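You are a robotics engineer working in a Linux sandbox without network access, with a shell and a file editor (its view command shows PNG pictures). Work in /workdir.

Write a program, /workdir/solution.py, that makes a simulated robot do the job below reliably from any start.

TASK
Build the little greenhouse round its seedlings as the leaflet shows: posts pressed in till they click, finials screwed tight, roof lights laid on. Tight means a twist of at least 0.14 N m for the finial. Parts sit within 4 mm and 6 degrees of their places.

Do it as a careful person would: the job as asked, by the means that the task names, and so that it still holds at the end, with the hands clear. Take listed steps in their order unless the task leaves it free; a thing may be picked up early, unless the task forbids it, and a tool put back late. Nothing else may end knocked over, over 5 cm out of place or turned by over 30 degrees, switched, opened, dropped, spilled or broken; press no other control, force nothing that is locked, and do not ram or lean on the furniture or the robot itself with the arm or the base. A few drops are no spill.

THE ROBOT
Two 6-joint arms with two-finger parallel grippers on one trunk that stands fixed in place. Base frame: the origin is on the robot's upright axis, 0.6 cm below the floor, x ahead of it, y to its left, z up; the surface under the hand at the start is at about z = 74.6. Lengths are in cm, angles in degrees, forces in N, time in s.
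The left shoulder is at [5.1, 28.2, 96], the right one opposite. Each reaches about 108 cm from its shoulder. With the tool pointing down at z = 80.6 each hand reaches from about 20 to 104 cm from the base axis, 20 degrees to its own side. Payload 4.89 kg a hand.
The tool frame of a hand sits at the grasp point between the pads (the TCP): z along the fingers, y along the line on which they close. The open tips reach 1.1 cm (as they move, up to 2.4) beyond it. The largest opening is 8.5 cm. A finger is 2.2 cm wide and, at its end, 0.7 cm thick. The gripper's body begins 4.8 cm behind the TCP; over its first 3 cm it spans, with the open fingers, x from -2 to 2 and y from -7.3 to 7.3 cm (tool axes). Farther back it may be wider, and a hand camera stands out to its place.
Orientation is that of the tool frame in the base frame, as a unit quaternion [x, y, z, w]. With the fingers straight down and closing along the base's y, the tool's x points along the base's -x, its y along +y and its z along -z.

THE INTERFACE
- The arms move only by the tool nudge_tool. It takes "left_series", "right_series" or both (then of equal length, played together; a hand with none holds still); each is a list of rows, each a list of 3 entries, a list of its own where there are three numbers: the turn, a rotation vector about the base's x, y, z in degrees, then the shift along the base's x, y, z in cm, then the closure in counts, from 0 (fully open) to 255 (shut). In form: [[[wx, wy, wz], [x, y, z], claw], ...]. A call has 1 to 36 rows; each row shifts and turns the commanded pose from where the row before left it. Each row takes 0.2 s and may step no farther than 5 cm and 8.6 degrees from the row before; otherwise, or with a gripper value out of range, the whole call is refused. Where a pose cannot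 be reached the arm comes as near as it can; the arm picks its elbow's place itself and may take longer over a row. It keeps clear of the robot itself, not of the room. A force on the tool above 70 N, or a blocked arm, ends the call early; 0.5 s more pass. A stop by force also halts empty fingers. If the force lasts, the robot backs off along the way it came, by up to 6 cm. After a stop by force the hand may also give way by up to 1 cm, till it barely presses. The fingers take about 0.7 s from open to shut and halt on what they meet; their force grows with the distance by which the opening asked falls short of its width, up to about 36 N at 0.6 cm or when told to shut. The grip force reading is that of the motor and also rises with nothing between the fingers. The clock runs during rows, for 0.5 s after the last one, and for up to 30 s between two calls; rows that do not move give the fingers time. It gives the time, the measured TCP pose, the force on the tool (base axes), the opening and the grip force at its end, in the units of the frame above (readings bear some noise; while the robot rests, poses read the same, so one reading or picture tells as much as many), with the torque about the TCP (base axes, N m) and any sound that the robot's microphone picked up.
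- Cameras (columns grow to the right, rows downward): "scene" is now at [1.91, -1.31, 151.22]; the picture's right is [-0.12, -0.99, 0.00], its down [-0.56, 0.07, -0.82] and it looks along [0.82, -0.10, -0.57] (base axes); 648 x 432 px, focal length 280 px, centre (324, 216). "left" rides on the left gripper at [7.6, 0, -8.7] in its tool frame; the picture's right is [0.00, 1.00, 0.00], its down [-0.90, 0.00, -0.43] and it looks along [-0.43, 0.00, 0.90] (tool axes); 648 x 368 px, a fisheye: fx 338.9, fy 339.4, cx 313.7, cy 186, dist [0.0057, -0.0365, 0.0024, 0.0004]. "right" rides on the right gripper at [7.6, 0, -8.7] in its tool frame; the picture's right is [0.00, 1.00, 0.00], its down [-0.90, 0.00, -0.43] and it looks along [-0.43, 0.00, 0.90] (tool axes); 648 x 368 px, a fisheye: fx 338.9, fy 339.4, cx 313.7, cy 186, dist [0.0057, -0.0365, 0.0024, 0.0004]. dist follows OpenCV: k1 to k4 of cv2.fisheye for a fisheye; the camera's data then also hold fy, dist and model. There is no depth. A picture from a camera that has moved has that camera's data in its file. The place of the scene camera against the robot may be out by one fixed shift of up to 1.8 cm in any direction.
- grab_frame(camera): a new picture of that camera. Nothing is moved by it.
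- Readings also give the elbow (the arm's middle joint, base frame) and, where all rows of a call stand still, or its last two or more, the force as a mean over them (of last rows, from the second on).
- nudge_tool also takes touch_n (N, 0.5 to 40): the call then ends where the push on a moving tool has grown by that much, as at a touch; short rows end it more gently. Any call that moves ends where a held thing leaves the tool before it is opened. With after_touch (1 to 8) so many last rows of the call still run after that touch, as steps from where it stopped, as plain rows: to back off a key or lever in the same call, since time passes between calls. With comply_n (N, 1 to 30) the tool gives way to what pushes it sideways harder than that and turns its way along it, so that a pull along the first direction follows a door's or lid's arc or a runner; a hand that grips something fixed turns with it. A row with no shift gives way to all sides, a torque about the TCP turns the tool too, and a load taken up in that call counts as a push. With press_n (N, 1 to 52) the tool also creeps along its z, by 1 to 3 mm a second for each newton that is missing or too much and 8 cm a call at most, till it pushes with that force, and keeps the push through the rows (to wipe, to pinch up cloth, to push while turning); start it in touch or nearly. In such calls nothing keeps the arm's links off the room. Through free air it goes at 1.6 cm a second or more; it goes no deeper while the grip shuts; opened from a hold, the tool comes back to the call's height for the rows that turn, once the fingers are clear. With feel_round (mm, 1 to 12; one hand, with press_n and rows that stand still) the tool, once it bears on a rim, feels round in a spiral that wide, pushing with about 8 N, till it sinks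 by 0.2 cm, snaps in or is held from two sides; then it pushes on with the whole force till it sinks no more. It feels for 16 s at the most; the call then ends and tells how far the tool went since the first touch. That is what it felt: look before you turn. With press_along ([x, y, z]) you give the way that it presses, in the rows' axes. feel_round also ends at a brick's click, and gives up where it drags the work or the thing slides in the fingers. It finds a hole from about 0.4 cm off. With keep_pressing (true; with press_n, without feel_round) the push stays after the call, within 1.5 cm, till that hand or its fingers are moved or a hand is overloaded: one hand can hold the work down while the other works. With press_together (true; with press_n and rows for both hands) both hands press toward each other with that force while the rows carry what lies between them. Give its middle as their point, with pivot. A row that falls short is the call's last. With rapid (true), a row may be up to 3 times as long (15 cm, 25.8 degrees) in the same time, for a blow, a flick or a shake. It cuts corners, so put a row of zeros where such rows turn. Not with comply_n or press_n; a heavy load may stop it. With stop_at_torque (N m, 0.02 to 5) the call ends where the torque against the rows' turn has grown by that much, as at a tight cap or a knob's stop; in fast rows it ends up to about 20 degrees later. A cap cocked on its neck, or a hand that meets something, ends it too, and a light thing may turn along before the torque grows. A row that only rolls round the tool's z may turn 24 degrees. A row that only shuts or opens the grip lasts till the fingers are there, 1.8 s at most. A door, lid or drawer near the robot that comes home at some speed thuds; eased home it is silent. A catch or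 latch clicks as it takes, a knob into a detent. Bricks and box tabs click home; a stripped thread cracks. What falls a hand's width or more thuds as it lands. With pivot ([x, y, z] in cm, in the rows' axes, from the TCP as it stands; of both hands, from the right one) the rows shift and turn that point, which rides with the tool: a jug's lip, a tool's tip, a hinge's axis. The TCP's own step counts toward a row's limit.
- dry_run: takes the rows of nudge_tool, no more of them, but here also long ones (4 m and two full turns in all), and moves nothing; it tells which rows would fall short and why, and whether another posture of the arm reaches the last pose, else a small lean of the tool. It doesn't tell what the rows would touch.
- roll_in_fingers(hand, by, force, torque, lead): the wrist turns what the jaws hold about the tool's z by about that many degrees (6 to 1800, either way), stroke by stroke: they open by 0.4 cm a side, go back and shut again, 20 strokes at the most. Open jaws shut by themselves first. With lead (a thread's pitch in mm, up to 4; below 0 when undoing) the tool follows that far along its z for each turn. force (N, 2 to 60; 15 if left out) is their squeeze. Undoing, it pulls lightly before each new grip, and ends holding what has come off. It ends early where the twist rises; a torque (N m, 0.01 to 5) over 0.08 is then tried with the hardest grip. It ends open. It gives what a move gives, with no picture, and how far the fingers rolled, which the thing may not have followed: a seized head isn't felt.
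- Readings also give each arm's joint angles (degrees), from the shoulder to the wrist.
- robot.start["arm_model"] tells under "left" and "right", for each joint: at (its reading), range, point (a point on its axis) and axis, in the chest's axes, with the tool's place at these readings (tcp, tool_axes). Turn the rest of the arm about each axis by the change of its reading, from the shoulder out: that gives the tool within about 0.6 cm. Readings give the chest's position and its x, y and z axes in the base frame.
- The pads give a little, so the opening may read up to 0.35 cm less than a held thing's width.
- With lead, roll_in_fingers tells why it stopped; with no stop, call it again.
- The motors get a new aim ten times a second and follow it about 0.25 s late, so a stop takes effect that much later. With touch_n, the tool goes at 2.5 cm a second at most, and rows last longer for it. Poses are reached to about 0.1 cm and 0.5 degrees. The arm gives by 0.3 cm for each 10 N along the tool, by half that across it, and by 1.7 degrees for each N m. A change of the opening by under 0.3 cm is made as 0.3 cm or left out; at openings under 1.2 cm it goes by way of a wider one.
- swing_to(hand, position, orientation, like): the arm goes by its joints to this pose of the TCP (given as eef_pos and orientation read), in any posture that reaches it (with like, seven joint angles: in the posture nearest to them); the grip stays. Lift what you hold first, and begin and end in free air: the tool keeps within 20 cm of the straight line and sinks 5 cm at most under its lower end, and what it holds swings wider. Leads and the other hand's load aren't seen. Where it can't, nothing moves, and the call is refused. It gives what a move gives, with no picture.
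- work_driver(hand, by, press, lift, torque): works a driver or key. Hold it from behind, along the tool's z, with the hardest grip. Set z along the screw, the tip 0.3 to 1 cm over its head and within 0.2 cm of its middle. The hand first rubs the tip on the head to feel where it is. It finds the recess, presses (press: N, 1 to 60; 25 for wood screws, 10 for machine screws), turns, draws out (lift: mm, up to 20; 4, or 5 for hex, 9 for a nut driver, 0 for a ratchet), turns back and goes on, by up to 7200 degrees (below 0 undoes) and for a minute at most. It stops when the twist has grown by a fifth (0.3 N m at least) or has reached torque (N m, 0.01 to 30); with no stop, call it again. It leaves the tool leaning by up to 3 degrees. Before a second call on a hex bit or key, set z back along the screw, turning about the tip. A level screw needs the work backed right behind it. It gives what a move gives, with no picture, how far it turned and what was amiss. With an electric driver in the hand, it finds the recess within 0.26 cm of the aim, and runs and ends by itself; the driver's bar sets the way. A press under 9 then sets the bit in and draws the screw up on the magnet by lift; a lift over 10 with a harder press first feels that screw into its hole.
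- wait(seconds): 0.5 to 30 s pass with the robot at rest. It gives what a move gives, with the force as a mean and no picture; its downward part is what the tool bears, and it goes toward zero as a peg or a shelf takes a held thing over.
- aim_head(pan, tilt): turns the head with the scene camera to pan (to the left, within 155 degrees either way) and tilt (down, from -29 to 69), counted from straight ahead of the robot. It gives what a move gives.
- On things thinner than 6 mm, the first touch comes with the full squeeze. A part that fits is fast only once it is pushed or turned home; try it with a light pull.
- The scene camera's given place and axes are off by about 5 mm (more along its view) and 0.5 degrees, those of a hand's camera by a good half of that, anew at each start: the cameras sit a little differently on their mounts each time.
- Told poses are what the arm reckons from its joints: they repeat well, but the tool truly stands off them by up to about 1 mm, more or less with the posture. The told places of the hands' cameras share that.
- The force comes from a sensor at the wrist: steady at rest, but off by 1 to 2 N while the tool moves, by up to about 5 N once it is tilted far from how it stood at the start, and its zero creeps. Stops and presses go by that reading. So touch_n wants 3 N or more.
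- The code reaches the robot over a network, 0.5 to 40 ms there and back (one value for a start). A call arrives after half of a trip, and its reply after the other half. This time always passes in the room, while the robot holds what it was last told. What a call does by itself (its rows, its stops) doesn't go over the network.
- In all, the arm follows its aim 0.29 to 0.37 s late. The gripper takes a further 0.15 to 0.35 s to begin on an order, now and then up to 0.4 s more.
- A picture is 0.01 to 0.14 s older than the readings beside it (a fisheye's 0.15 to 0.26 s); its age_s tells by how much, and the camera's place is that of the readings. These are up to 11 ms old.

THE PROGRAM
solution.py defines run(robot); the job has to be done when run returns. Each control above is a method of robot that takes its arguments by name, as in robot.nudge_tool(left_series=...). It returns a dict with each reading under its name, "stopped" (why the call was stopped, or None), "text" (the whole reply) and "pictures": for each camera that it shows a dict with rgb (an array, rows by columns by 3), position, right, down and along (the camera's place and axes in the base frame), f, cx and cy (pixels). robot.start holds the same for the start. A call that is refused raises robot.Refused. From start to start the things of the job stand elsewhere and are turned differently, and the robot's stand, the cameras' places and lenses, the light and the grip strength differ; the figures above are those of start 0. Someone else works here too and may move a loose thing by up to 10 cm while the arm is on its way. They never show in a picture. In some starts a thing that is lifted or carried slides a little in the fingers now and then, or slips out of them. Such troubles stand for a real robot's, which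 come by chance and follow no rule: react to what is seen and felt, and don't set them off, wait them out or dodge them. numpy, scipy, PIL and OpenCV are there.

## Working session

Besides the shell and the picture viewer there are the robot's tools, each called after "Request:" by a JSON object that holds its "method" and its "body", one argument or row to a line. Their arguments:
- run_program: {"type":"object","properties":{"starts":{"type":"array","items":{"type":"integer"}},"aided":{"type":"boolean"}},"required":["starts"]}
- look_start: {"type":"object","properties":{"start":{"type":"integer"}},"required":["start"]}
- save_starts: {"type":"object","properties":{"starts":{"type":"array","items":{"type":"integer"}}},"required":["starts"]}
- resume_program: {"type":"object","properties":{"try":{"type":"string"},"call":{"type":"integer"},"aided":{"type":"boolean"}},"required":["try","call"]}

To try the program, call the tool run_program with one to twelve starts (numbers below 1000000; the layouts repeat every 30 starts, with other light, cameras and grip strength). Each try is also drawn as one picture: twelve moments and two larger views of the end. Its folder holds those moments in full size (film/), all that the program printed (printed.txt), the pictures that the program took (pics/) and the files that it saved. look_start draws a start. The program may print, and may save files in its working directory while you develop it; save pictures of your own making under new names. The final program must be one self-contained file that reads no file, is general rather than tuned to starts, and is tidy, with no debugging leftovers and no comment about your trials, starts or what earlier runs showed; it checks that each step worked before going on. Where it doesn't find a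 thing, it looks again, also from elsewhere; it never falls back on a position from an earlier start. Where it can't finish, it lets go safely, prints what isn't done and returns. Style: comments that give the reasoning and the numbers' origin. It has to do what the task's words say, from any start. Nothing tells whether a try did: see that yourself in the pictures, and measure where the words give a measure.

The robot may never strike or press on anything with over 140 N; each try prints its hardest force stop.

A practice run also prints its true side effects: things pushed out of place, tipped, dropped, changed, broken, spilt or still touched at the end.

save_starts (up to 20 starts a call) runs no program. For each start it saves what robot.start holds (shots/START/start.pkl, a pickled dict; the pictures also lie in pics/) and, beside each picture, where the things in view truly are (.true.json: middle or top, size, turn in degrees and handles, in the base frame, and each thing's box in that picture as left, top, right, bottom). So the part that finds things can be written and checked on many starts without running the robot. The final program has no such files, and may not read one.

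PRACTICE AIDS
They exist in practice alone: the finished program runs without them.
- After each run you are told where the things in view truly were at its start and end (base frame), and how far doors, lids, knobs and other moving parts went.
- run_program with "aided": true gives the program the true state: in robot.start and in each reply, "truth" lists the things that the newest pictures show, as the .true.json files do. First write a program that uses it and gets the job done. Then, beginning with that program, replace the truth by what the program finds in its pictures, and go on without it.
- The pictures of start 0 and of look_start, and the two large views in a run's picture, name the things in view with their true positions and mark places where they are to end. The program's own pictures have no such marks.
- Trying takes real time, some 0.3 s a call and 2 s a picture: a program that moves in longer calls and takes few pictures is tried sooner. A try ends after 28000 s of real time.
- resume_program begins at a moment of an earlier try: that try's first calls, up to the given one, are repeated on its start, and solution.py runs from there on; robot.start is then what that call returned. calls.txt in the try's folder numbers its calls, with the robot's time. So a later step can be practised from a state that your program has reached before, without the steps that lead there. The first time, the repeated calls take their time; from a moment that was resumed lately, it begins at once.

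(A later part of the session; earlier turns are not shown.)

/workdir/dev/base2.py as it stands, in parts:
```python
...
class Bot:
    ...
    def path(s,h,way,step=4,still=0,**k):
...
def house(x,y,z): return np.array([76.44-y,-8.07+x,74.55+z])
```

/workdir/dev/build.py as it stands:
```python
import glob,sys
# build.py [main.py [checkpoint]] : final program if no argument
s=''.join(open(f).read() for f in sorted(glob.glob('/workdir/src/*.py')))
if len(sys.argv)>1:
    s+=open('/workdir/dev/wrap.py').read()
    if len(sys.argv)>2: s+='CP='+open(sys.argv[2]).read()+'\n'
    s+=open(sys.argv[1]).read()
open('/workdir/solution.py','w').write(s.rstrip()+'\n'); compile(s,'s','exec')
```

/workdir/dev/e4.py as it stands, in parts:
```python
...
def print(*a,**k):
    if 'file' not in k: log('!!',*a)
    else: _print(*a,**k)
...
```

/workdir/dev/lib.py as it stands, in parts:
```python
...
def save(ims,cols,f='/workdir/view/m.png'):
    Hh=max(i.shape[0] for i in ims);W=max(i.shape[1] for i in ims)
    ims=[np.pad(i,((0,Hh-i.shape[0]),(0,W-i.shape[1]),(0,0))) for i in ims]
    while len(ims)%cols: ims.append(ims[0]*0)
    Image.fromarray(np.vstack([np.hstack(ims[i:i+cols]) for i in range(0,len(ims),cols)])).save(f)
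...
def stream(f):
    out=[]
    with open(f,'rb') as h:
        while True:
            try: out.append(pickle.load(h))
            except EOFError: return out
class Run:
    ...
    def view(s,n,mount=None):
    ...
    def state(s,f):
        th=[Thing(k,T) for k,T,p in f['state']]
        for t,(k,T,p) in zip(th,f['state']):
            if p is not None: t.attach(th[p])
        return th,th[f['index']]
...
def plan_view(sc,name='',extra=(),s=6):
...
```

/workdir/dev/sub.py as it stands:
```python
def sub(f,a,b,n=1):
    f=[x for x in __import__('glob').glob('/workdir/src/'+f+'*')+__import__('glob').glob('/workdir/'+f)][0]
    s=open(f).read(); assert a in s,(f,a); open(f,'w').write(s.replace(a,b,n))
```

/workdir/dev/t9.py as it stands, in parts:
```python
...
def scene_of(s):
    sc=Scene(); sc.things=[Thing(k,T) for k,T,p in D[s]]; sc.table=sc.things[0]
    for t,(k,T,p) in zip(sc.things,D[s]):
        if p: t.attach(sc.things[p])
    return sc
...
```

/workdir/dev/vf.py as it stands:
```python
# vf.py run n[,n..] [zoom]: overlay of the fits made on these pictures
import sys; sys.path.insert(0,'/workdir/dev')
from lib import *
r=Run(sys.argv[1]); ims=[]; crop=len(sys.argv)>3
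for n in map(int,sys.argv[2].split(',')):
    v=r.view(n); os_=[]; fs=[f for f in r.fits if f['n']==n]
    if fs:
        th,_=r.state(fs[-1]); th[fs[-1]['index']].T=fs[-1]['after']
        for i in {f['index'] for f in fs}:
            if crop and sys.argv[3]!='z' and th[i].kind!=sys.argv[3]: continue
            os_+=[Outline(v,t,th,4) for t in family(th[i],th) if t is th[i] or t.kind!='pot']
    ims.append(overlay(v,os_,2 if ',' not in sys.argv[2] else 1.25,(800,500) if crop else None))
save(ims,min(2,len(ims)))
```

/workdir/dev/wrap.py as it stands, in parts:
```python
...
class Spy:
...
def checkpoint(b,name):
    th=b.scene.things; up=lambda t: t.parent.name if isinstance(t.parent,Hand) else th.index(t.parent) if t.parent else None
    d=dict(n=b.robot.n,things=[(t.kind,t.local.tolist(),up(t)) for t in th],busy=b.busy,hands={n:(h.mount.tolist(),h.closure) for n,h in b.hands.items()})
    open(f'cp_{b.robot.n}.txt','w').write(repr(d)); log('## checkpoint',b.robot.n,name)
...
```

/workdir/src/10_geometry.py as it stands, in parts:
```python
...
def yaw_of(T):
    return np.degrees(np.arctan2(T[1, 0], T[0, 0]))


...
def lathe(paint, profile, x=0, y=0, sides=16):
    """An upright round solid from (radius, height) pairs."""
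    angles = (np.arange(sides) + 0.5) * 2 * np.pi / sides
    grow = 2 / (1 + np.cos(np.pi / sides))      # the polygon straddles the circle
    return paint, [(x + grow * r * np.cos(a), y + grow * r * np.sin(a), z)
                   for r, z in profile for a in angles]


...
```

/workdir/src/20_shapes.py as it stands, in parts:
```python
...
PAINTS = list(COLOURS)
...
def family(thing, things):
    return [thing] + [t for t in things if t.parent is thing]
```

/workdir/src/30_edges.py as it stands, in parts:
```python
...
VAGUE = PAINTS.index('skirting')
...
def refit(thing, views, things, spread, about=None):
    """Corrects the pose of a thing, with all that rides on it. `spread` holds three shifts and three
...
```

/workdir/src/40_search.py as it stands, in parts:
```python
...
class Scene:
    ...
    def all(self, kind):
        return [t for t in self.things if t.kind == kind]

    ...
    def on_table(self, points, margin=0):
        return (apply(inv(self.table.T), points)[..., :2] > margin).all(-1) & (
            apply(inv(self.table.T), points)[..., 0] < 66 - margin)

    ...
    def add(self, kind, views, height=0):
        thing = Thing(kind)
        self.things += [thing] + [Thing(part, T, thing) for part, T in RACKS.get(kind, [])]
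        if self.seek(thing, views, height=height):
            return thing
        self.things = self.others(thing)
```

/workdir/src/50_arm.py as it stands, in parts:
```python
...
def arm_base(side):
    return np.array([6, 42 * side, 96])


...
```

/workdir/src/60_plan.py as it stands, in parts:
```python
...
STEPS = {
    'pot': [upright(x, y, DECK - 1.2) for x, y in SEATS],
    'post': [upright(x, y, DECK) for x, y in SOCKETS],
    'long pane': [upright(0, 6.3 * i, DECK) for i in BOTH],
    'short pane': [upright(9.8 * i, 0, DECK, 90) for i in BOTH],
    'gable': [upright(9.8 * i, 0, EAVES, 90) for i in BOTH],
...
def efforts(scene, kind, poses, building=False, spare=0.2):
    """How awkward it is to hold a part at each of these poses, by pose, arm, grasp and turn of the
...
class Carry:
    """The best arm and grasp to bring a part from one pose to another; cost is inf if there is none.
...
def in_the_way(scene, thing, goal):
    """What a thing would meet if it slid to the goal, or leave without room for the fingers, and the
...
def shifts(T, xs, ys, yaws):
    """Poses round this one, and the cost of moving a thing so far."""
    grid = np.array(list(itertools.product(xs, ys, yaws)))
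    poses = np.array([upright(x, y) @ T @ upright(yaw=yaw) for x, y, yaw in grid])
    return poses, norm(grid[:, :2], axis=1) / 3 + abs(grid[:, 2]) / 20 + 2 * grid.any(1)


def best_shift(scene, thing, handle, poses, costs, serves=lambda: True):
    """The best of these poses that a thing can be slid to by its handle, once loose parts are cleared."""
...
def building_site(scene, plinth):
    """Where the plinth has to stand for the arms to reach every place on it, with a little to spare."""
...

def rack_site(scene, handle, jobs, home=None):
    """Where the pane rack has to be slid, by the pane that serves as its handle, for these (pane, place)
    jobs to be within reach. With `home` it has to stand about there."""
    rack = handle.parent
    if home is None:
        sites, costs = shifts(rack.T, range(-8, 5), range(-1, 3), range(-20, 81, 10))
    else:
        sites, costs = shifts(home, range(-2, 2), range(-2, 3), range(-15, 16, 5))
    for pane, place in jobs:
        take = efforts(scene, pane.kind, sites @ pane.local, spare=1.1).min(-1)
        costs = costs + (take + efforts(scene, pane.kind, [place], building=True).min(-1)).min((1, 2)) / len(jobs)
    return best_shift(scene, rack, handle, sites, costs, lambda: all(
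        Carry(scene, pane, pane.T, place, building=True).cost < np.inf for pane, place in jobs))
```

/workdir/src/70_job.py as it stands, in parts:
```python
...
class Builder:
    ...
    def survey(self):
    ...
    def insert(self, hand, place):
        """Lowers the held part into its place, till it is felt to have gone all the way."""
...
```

View /workdir/view/m.png

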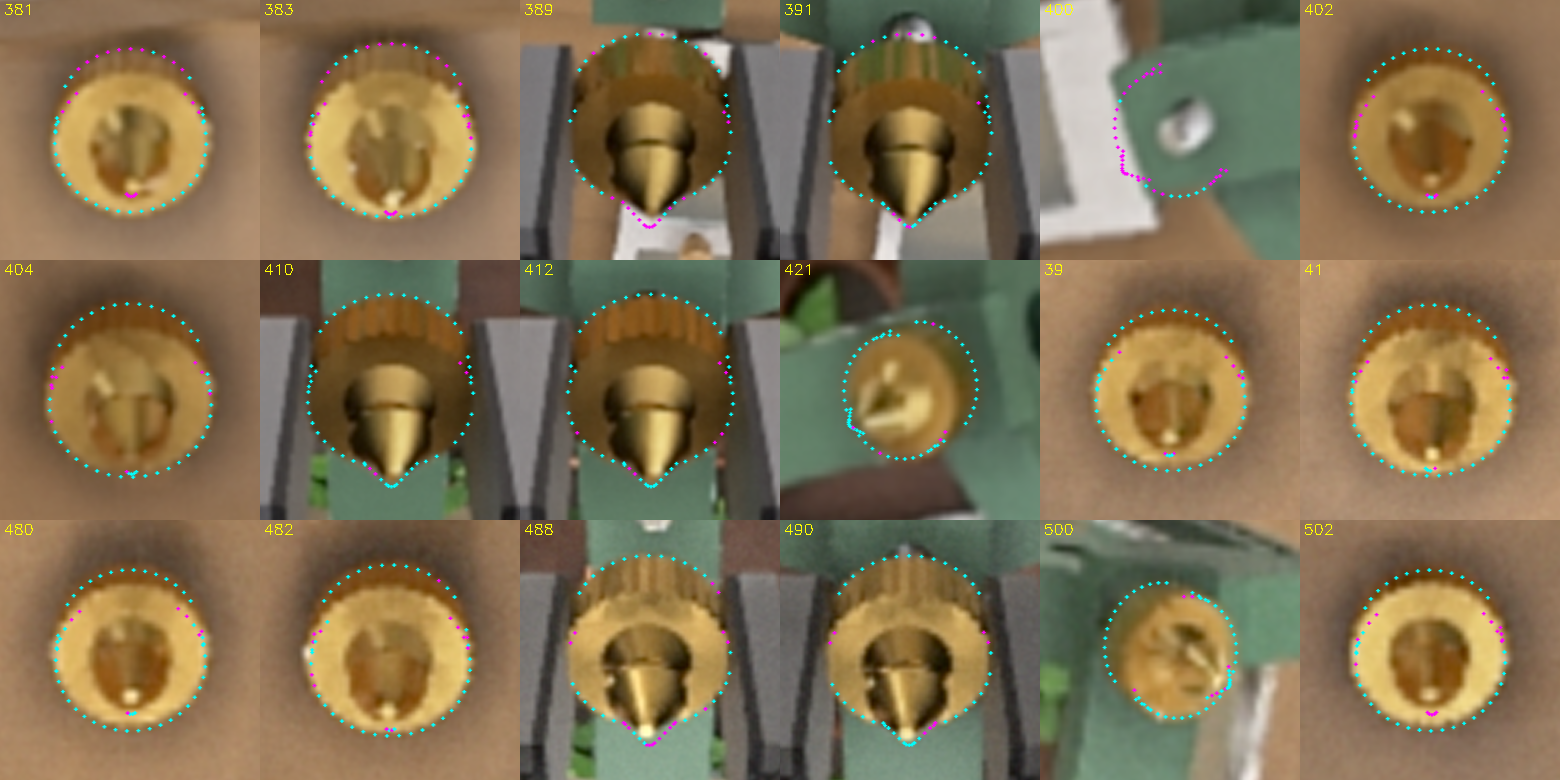

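```bash
cd /workdir && cat > dev/held.py <<'E'
import sys; sys.path.insert(0,'/workdir/dev')
from lib import *
np.set_printoptions(precision=2)
for d in sorted(sum([glob.glob(f'/workdir/runs/{a}*') for a in sys.argv[1:]],[])):
    fs=[f for f in stream(d+'/fits.pkl') if f['about'] is not None]
    for n in sorted({f['n'] for f in fs}):
        g=[f for f in fs if f['n']==n]; f=g[0] if len(g)==1 or g[0]['share']>=g[1]['share']-.08 else g[1]
        c=f['change']
        if abs(c[0])>.2 or abs(c[2])>.15 or abs(c[4])>2.5 or f['share']<.6: print(d[14:],n,f['state'][f['index']][0],'wide' if f is not g[0] else '',c[[0,2,4]],'%.2f'%f['share'])
E
python dev/held.py 014 | head -60
```

```text
014_start10 410 gable wide [-0.04 -0.15 -0.04] 0.74
014_start10 472 finial wide [-0.23  0.38 -0.45] 0.84
014_start10 494 finial wide [-0.32  0.44 -1.46] 0.88
014_start13 90 pot  [0.04 0.02 1.71] 0.57
014_start16 207 post  [-0.03 -0.06  3.94] 0.75
014_start16 351 gable wide [ 0.1  -0.17 -1.85] 0.73
014_start16 391 finial wide [-0.33  0.39 -1.1 ] 0.85
014_start16 410 finial wide [-0.23  0.36 -1.03] 0.84
014_start16 493 roof light  [0.19 0.17 0.06] 0.62
014_start16 495 roof light wide [0.21 0.27 0.28] 0.68
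014_start16 518 roof light  [-0.06  0.06  0.31] 0.58
014_start16 520 roof light  [-0.06  0.06  0.32] 0.60
014_start16 586 roof light wide [0.5  0.52 0.67] 0.71
014_start16 588 roof light wide [0.58 0.47 0.59] 0.71
014_start2 189 post wide [-0.   -0.19  4.03] 0.71
014_start2 210 post  [ 0.04 -0.01  3.12] 0.74
014_start2 212 post  [ 0.02 -0.03  3.08] 0.72
014_start2 422 gable wide [ 0.03 -0.12  2.57] 0.87
```

```bash
cd /workdir && awk '/^569 /,0' runs/014_start16/log.txt | grep -a 'fit\|nudge' | sed -e 's/+- \[[^]]*\]//' -e 's/  */ /g' -e 's/T \[[^]]*\]//' | cut -c1-150 | sed -n 5,26p; python dev/vf.py 014_start16 493,586
```

```text
575 nudge r 9 [ 10.1 -16.03 -1.03] 0 t 1130.8 p [84.29, -20.45, 107.25] F [0.3, 0.7, 1.3]  w 8.52
 fit 572 roof light [-0.01 -0.04 0. 0. 0. 0.82] share 0.90/0.83 of 748
577 nudge r 10 [ 0.77 8.45 -21.12] 169 t 1134.5 p [85.06, -12.0, 86.12] F [-0.5, -0.5, 6.2]  w 2.91
 fit 578 roof light [-0. 0.03 0. 0. 0. 0.02] share 0.89/0.80 of 175
579 nudge r 2 [-0.02 0.02 -3.49] 169 t 1135.7 p [85.05, -11.96, 82.63] F [0.3, -0.9, 7.0]  w 2.91
 fit 580 roof light [ 0.07 -0.01 0. 0. 0. -0.06] share 0.90/0.86 of 214
581 nudge r 2 [0.05 0.01 0. ] 169 t 1136.8 p [85.06, -11.95, 82.65] F [-0.3, -0.6, 6.5]  w 2.91
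582 nudge r 12 [ 0.04 0. -4.52] 169 {'touch_n': 4} t 1139.9 p [85.12, -11.93, 78.07] F [0.7, -0.6, 6.8]  w 2.91
583 nudge r 1 [0. 0. 0.] 255 t 1141.2 p [85.12, -11.93, 78.06] F [0.2, -0.2, 6.7]  w 1.47
584 nudge r 4 [0. 0. 4.5] 255 t 1142.7 p [85.13, -11.97, 82.54] F [-0.3, -0.9, 5.2]  w 1.47
585 nudge r 18 [ 1.51 24.75 14.25] 255 t 1147.3 p [86.59, 12.86, 96.78] F [-0.5, 1.0, 0.5]  w 1.44
 fit 586 roof light held [ 0.06 0.01 0.01 0. 0.96 -0.02] share 0.16/0.03 of 172
 fit 586 roof light held [ 0.5 -0.04 0.52 -1.17 0.67 0.01] share 0.71/0.50 of 183
 fit 586 plinth [-0.05 -0.26 -0.03 0. 0. 0.09] share 0.45/0.34 of 272
 fit 586 plinth [-0.05 -0.27 -0.05 0. 0. 0.11] share 0.45/0.33 of 273
587 nudge r 3 [-0.06 -0.12 -1.67] 255 t 1148.9 p [86.55, 12.76, 95.14] F [-0.8, 1.5, 1.1]  w 1.44
 fit 588 roof light held [ 0.08 -0. 0.03 -0.01 -0.29 0.01] share 0.15/0.05 of 182
 fit 588 roof light held [ 0.58 -0.05 0.47 -1.23 0.59 -0.08] share 0.71/0.52 of 176
 fit 588 plinth [-0.03 0.03 0.01 0. 0. 1.37] share 0.39/0.25 of 212
 fit 588 plinth [ 0.03 -0.05 -0.04 0. 0. 0.58] share 0.42/0.27 of 213
589 nudge r 24 [-48.55 -44.76 10.86] 255 t 1154.9 p [38.0, -32.09, 106.0] F [-0.2, 0.2, -0.7]  w 1.44
```

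View /workdir/view/m.png

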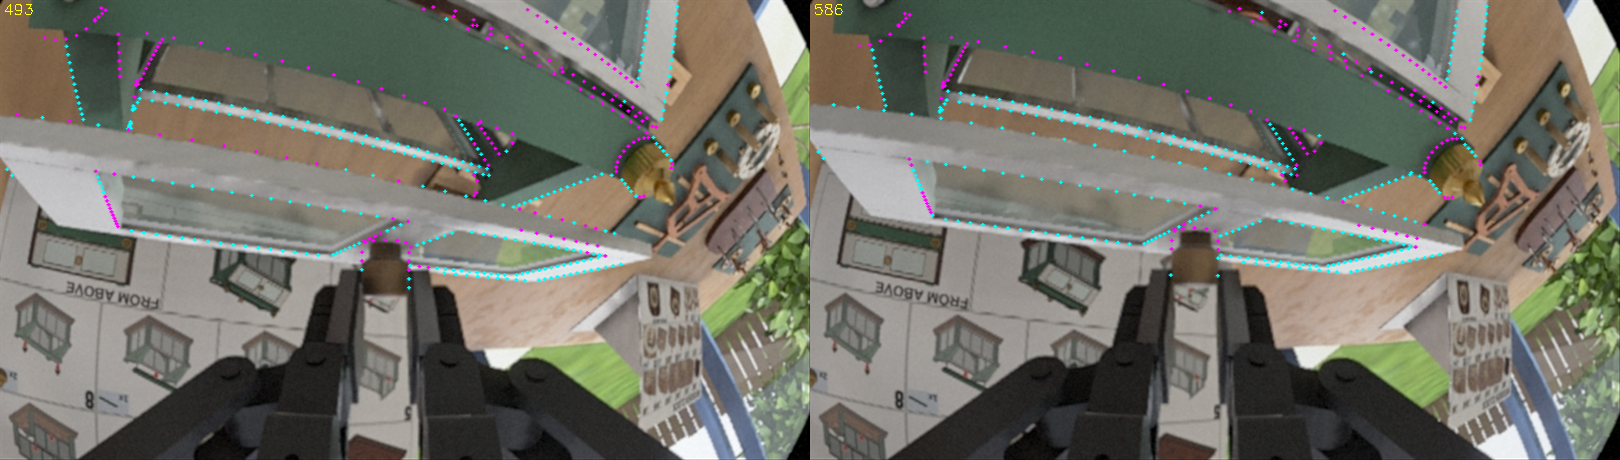

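```bash
cd /workdir && python - <<'E'
import sys; sys.path.insert(0,'dev')
from sub import sub
sub('20',"""lathe('brass', [(1.1, 0), (1.1, 1.2)], sides=24),
                    lathe('brass', [(0.45, 1.2), (0.45, 1.9), (0.05, 2.7)], sides=8)),""","""lathe('brass', [(1.08, 0), (1.08, 1)], sides=40),
                    lathe('brass', [(0.35, 1), (0.55, 1.3), (0.55, 1.65), (0.07, 2.5)], sides=8)),""")
sub('30',"""                & (norm(step, axis=1) > 0.12) & (paint[1] < VAGUE) & (paint[2] <= VAGUE))""","""                & (norm(step, axis=1) > 0.12) & (paint[1] < VAGUE) & (paint[2] <= VAGUE) & (depth.min(0) > NEAREST))""")
sub('30',"""VAGUE = PAINTS.index('skirting')
""","""VAGUE = PAINTS.index('skirting')
NEAREST = 7     # nearer than this, the play between the parts spans several pixels
""")
E
cat > dev/t11.py <<'E'
import sys; sys.path.insert(0,'/workdir/dev')
from lib import *
import lib
for name in sys.argv[1:]:
    r=Run(name); seen=set()
    for f in r.fits:
        if f['state'][f['index']][0]=='plinth' and len(f['ns'])==1 and f['n'] not in seen:
            seen.add(f['n'])
            if f['share']>.62: continue
            v=r.view(f['n']); out=[]
            for near in (0,7,9):
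                lib.NEAREST=near; th,t=r.state(f); g=refit(t,[v],th,f['spread']); out+=['%.2f/%d'%(g.share,g.count),g.change[[0,1,5]].round(2)]
            print(name[9:],f['n'],*out)
E
python dev/t11.py 014_start16 014_start2 014_start10 014_start13
```

```text
16 468 0.45/319 [ 0.02 -0.27  0.16] 0.45/319 [ 0.02 -0.27  0.16] 0.45/319 [ 0.02 -0.27  0.16]
16 470 0.39/252 [-0.2   0.13  0.41] 0.39/252 [-0.2   0.13  0.41] 0.48/224 [-0.2   0.13  0.42]
16 493 0.43/309 [-0.04 -0.25  0.08] 0.43/309 [-0.04 -0.25  0.08] 0.43/308 [-0.04 -0.24  0.08]
16 495 0.36/225 [ 0.09 -0.06  0.52] 0.36/225 [ 0.09 -0.06  0.52] 0.48/198 [-0.03  0.14  0.18]
16 518 0.44/321 [-0.04 -0.26  0.04] 0.44/321 [-0.04 -0.26  0.04] 0.44/321 [-0.04 -0.26  0.04]
16 520 0.37/258 [ 0.12 -0.06  0.73] 0.37/258 [ 0.12 -0.06  0.73] 0.50/231 [-0.01  0.11  0.61]
16 544 0.43/316 [-0.02 -0.23  0.03] 0.43/316 [-0.02 -0.23  0.03] 0.43/316 [-0.02 -0.23  0.03]
16 546 0.36/263 [ 0.   -0.   -0.11] 0.36/263 [ 0.   -0.   -0.11] 0.47/228 [-0.17  0.11  0.37]
16 586 0.41/296 [-0.05 -0.26  0.12] 0.41/296 [-0.05 -0.26  0.12] 0.41/296 [-0.05 -0.26  0.12]
16 588 0.36/224 [-0.03  0.03  1.38] 0.36/224 [-0.03  0.03  1.38] 0.48/193 [-0.08  0.16  0.23]
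2 531 0.49/261 [ 0.06 -0.01  0.29] 0.49/261 [ 0.06 -0.01  0.29] 0.49/261 [ 0.06 -0.01  0.29]
2 533 0.53/224 [ 0.04  0.01 -0.08] 0.53/224 [ 0.04  0.01 -0.08] 0.53/224 [ 0.04  0.01 -0.08]
2 551 0.54/222 [-0.05  0.02  0.03] 0.54/222 [-0.05  0.02  0.03] 0.54/222 [-0.05  0.02  0.03]
2 553 0.56/227 [-0.02  0.06  0.06] 0.56/227 [-0.02  0.06  0.06] 0.56/227 [-0.02  0.06  0.06]
10 163 0.57/133 [ 0.14  0.05 -0.07] 0.57/133 [ 0.14  0.05 -0.07] 0.57/133 [ 0.14  0.05 -0.07]
10 165 0.55/123 [-0.02 -0.04 -0.02] 0.55/123 [-0.02 -0.04 -0.02] 0.55/123 [-0.02 -0.04 -0.02]
10 539 0.64/305 [ 0.13 -0.2   0.22] 0.64/305 [ 0.13 -0.2   0.22] 0.64/305 [ 0.13 -0.2   0.22]
10 541 0.64/278 [-0.05 -0.02  0.23] 0.64/278 [-0.05 -0.02  0.23] 0.64/278 [-0.05 -0.02  0.23]
10 548 0.54/761 [-0.14  0.   -0.9 ] 0.54/761 [-0.14  0.   -0.9 ] 0.54/761 [-0.14  0.   -0.9 ]
```

```bash
cd /workdir && python - <<'E'
import sys; sys.path.insert(0,'dev')
from sub import sub
sub('30',""" & (depth.min(0) > NEAREST))""",""")""")
sub('30',"""NEAREST = 7     # nearer than this, the play between the parts spans several pixels
""","")
E
cat dev/t9.py; ls runs/014_start13/cp*; ls shots | tr '\n' ' '; python - <<'E'
import sys; sys.path.insert(0,'dev')
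from lib import *
fs=sorted(glob.glob('runs/014_start13/cp*'),key=lambda f:int(f.split('_')[-1][:-4]))
save([plan_view(scene_of(f),f) for f in (fs[0],fs[-1])],2)
sc=scene_of(fs[-1]); house=sc.things[1]; home=scene_of(fs[0]).all('pane rack')[0].T; rack=sc.all('pane rack')[0]
print(house.T[:3,3],yaw_of(house.T),home[:3,3],yaw_of(home),rack.T[:3,3],yaw_of(rack.T))
for p in STEPS['short pane']: print((house.T@p)[:3,3],efforts(sc,'short pane',[house.T@p],True)[0].min(-1).ravel())
for T in (home,rack.T):
  for t in sc.all('short pane'): print((T@t.local)[:3,3],efforts(sc,'short pane',[T@t.local],spare=1.1)[0].min(-1).ravel())
E
```

```text
from lib import *
D=pickle.load(open('dev/scenes.pkl','rb'))
def scene_of(s):
    sc=Scene(); sc.things=[Thing(k,T) for k,T,p in D[s]]; sc.table=sc.things[0]
    for t,(k,T,p) in zip(sc.things,D[s]):
        if p: t.attach(sc.things[p])
    return sc
def d(a,b): return '(%.0f,%.0f|%.0f)'%(*(b-a)[:2,3],yaw_of(inv(a)@b))
def tl(c,k): h=HANDLING[k]; return '%s%d'%(c.arm[0],[t for g,t in zip(h.grasps,h.tilts) if g is c.grasp][0])
if __name__=='__main__':
  for s in map(int,sys.argv[1:]) if sys.argv[1:] else D:
    sc=scene_of(s); t0=time.time(); pl=[t for t in sc.things if t.kind=='plinth'][0]
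    site=building_site(sc,pl)
    if site is None: print(s,'NO SITE'); continue
    met,sw=in_the_way(sc,pl,site); print('==',s,'site',d(pl.T,site),[t.kind for t in met],'%.0fs'%(time.time()-t0),end=' ')
    for t in met:
        T=spare_place(sc,t,site@np.array(STEPS[t.kind]),sw); print('clear',T is not None and d(t.T,T),end=' ')
        if T is not None: t.T=T
    pl.T=site
    for k,places in STEPS.items():
        if 'pane' in k:
            rack=[t for t in sc.things if t.kind=='pane rack'][0]; h=family(rack,sc.things)[1]
            if k=='long pane': home=rack.T
            T=rack_site(sc,h,[(t,pl.T@p) for t in sc.things if t.kind==k for p in places],home if k=='short pane' else None)
            print('RACK',T is not None and (d(rack.T,T),[t.kind for t in in_the_way(sc,rack,T)[0]]),end=' ')
            if T is not None: rack.T=T
        print(k,end=':')
        for p in places:
            parts=[t for t in sc.things if t.kind==k and t.parent is not pl]
            c,t=min([(Carry(sc,t,t.T,pl.T@p,True),t) for t in parts],key=lambda a:a[0].cost)
            if c.cost==np.inf:
                T=spare_place(sc,t,[pl.T@p],footprint(sc,[pl])); print('relay',T is not None and d(t.T,T),end='')
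                if T is not None: t.T=T; c=Carry(sc,t,t.T,pl.T@p,True)
            print(tl(c,k)+'/%.0f'%c.cost if c.cost<np.inf else 'FAIL',end=' ')
            t.attach(pl); t.local=p
    print('%.0fs'%(time.time()-t0))
runs/014_start13/cp_116.txt
runs/014_start13/cp_135.txt
runs/014_start13/cp_156.txt
runs/014_start13/cp_177.txt
runs/014_start13/cp_198.txt
runs/014_start13/cp_218.txt
runs/014_start13/cp_22.txt
runs/014_start13/cp_234.txt
runs/014_start13/cp_261.txt
runs/014_start13/cp_289.txt
runs/014_start13/cp_38.txt
runs/014_start13/cp_59.txt
runs/014_start13/cp_78.txt
runs/014_start13/cp_97.txt
0 1 10 11 12 13 14 15 16 17 18 19 2 3 4 5 6 7 8 9 [ 78.702 -16.054  74.567] 161.25053387698003 [91.877 12.056 74.53 ] -91.24564216900916 [92.677 12.076 74.492] -52.56727244996187
[ 87.98  -19.228  76.944] [  inf   inf   inf   inf   inf 0.393 0.904 1.376 2.041 0.658]
[ 69.42  -12.928  76.99 ] [0.349 0.776 1.27  1.908 0.664 0.199 0.58  1.114 1.748 0.637]
[85.135 12.219 75.13 ] [0.272 0.674 1.294 1.946 0.693   inf   inf   inf   inf   inf]
[89.628 12.105 75.13 ] [1.124 1.512 1.565 1.997 0.985   inf   inf   inf   inf   inf]
[87.313  7.991 75.111] [0.263 0.968 1.44  2.098 0.55    inf   inf   inf   inf   inf]
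[90.892 10.71  75.098] [1.295 1.9   1.437 2.086 0.555   inf   inf   inf   inf   inf]
```

View /workdir/view/m.png

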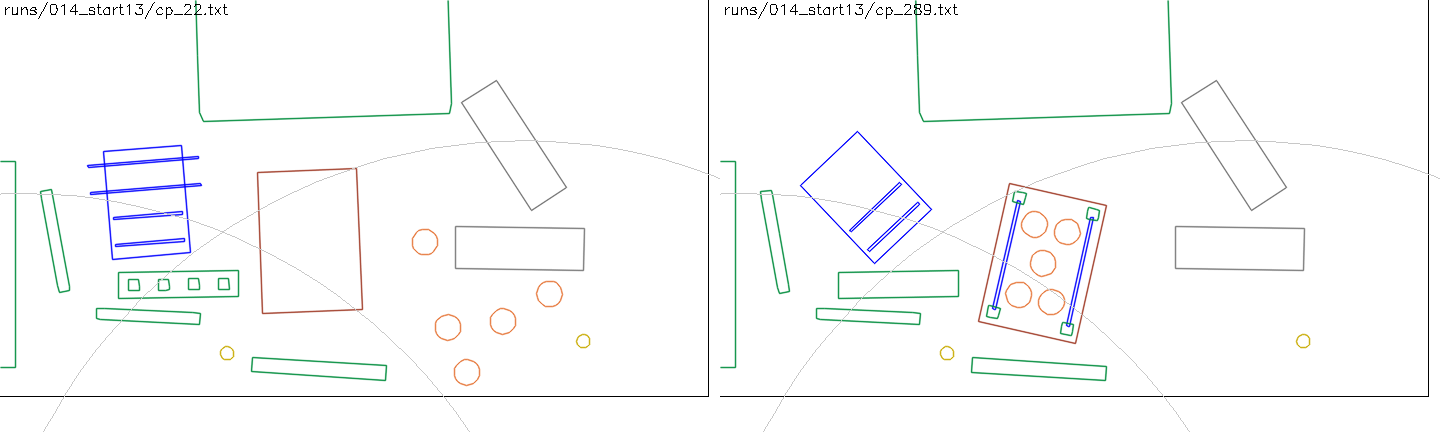

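```bash
cd /workdir && cat > dev/t12.py <<'E'
import sys; sys.path.insert(0,'/workdir/dev')
from lib import *
import lib
sc=scene_of(sys.argv[1]); pl=sc.things[1]
def bs(scene,thing,handle,poses,costs,serves=None):
    k=0; print((costs<40).sum(),'sites under 40')
    for j,i in enumerate(np.argsort(costs)[:3000]):
        met,sw=in_the_way(scene,thing,poses[i]); on=scene.on_table(sw,1.5).all(); hard=[t.kind for t in met if t.parent or t.kind not in STEPS]
        if j<3 or (on and not hard):
            print(j,(poses[i]-thing.T)[:2,3].round(),round(yaw_of(inv(thing.T)@poses[i])),'%.1f'%costs[i],on,{t.kind for t in met},Carry(scene,handle,handle.T,poses[i],slide=True).cost); k+=1
        if k>14: break
lib.best_shift=bs
building_site(sc,pl)
E
python dev/t12.py runs/014_start13/cp_22.txt
```

```text
1518 sites under 40
0 [-14.  10.] 0 12.2 False {'gable', 'post rack', 'finial', 'post', 'beam'} 0.8384444385766983
1 [-16.   8.] 0 12.2 False {'post rack', 'post', 'finial', 'beam'} 0.8352411806583404
2 [-16.  10.] 0 12.3 False {'gable', 'post rack', 'finial', 'post', 'beam'} 0.8406972408294677
1519 [-10.   2.] 0 111.5 True {'beam'} 0.8130371838808059
1520 [-8.  2.] 0 111.6 True {'beam'} 0.811589953303337
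1522 [-8.  0.] 0 111.6 True {'beam'} 0.8061156168580055
1524 [-10.   0.] 0 111.8 True {'beam'} 0.8074197739362716
1525 [-6.  0.] -15 111.9 True {'beam'} 0.8587956547737121
1526 [-12.   2.] 0 111.9 True {'beam'} 0.8145687699317932
1527 [-6.  0.] 0 112.0 True {'beam'} 0.8048832014203071
1528 [-6.  2.] 0 112.0 True {'beam'} 0.8102206036448478
1529 [-12.   0.] 0 112.0 True {'beam'} 0.8088018119335174
1530 [-6.  2.] -15 112.1 True {'finial', 'beam'} 0.8640359312295913
1532 [-6. -2.] -15 112.2 True {'beam'} 0.8534558832645416
1533 [-8. -2.] 0 112.2 True {'beam'} 0.8005361676216125
```

```bash
cd /workdir && python - <<'E'
import sys,re; sys.path.insert(0,'dev')
from sub import sub
s=open('src/60_plan.py').read()
s=s[:s.index('def rack_site')]+'''def rack_site(scene, handle, home, panes, places, last):
    """Where the pane rack has to be slid, by the pane that serves as its handle, for one of the panes to
    get to the first of the places. Before the last pane leaves it, it has to be back about at `home`."""
    rack, kind = handle.parent, panes[0].kind
    sites, costs = shifts(home, range(-8, 5), (-6, -4, -2, -1, 0, 1, 2), range(-80, 81, 10))
    sites, costs = np.array([rack.T, *sites]), np.array([-1, *costs])
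    off = inv(home) @ sites
    costs[(norm(off[:, :2, 3], axis=1) > 3.2) | (off[:, 0, 0] < np.cos(np.radians(21)))] += np.inf if last else 3
    takes = [efforts(scene, kind, sites @ pane.local, spare=1.1).min(-1) for pane in panes]
    for take, pane in zip(takes, panes):
        take[0] = efforts(scene, kind, [pane.T]).min(-1)    # where it stands, nothing needs to be spared
    puts = efforts(scene, kind, places, building=True).min(-1)
    jobs = np.array([[(take + put).min((1, 2)) for take in takes] for put in puts])
    costs += np.where(jobs[0].min(0) < np.inf, np.minimum(jobs, 25).mean((0, 1)), np.inf)
    return best_shift(scene, rack, handle, sites, costs, lambda: any(
        Carry(scene, pane, pane.T, places[0], building=True).cost < np.inf for pane in panes))
'''
open('src/60_plan.py','w').write(s)
s=open('dev/t9.py').read()
a=s.index("        if 'pane' in k:"); b=s.index("        print(k,end=':')")
s=s[:a]+s[b:]
s=s.replace("""        for p in places:
            parts=[t for t in sc.things if t.kind==k and t.parent is not pl]
""","""        for i,p in enumerate(places):
            parts=[t for t in sc.things if t.kind==k and t.parent is not pl]
            if 'pane' in k:
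                fam=family(rack,sc.things)
                T=rack_site(sc,fam[1],home,parts,pl.T@np.array(places[i:]),len(fam)==2)
                if T is None or not np.allclose(T,rack.T): print('RACK',T is not None and (d(home,T),[t.kind for t in in_the_way(sc,rack,T)[0]]),end=' ')
                if T is not None: rack.T=T
""").replace("    pl.T=site\n","    pl.T=site; rack=sc.all('pane rack')[0]; home=rack.T\n").replace("        print(k,end=':')","        print(k,end=':')\n        if 'pane' in k: places=sorted(places,key=lambda p:-norm((pl.T@p)[:3,3]-arm_base(1)))")
open('dev/t9.py','w').write(s)
E
cd dev && cd .. && PYTHONPATH=dev python dev/t9.py 13 2 10 16
cat > dev/e5.py <<'E'
def run(robot):
    b=Builder(Spy(robot)); b.survey(); checkpoint(b,'survey')
E
python dev/build.py dev/e5.py
```

```text
Traceback (most recent call last):
  File "/workdir/dev/t9.py", line 1, in <module>
    from lib import *
  File "/workdir/dev/lib.py", line 2, in <module>
    for _f in sorted(glob.glob('/workdir/src/*.py')): exec(compile(open(_f).read(),_f,'exec'))
                                                      ~~~~^^^^^^^^^^^^^^^^^^^^^^^^^^^^^^^^^^^^
  File "/workdir/src/00_head.py", line 7, in <module>
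    import cv2
ModuleNotFoundError: No module named 'cv2'
```

```bash
cd /workdir && python dev/t9.py 13 2 10 16; tail -3 solution.py
```

```text
== 13 site (-4,-2|-15) [] 12s pot:r0/1 r0/1 r0/2 r0/1 r0/2 post:r10/2 r0/1 l0/1 l0/1 long pane:RACK ('(1,0|40)', []) l10/4 l10/3 short pane:RACK ('(-3,-6|80)', []) r10/3 RACK ('(3,1|20)', []) l10/3 gable:r0/2 l0/1 beam:l20/6 finial:r0/3 r0/2 roof light:r0/2 r20/3 17s
== 2 site (-14,2|-0) ['beam', 'finial'] 9s clear (-5,-49|-6) clear (-6,-22|-5) pot:r0/1 r0/1 r0/2 r0/1 r0/2 post:l0/1 l0/1 l10/3 l0/1 long pane:RACK ('(0,0|-50)', []) l0/1 l10/3 short pane:RACK ('(0,0|0)', []) l10/4 l0/2 gable:l0/3 r0/1 beam:r0/1 finial:l0/2 r0/3 roof light:r10/2 r20/3 15s
== 10 site (-10,2|-0) ['beam', 'gable'] 11s clear (2,-47|36) clear (28,22|-115) pot:r0/1 r0/1 r0/2 r0/1 r10/3 post:r0/2 l0/1 l0/1 l0/1 long pane:RACK ('(1,1|50)', []) l10/3 l10/3 short pane:l10/3 RACK ('(-1,1|-0)', []) l0/2 gable:l10/2 r0/2 beam:r0/1 finial:r0/2 l0/2 roof light:r0/2 r10/2 20s
== 16 site (0,0|-0) [] 2s pot:l0/1 l0/1 r0/2 r20/4 l30/6 post:l10/2 l0/1 l0/1 l0/1 long pane:l0/2 l0/2 short pane:l0/1 l0/1 gable:l0/2 l0/2 beam:l0/1 finial:l0/3 l0/2 roof light:r0/2 relay (-20,4|23)r50/10 8s
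    return b
def run(robot):
    b=Builder(Spy(robot)); b.survey(); checkpoint(b,'survey')
```

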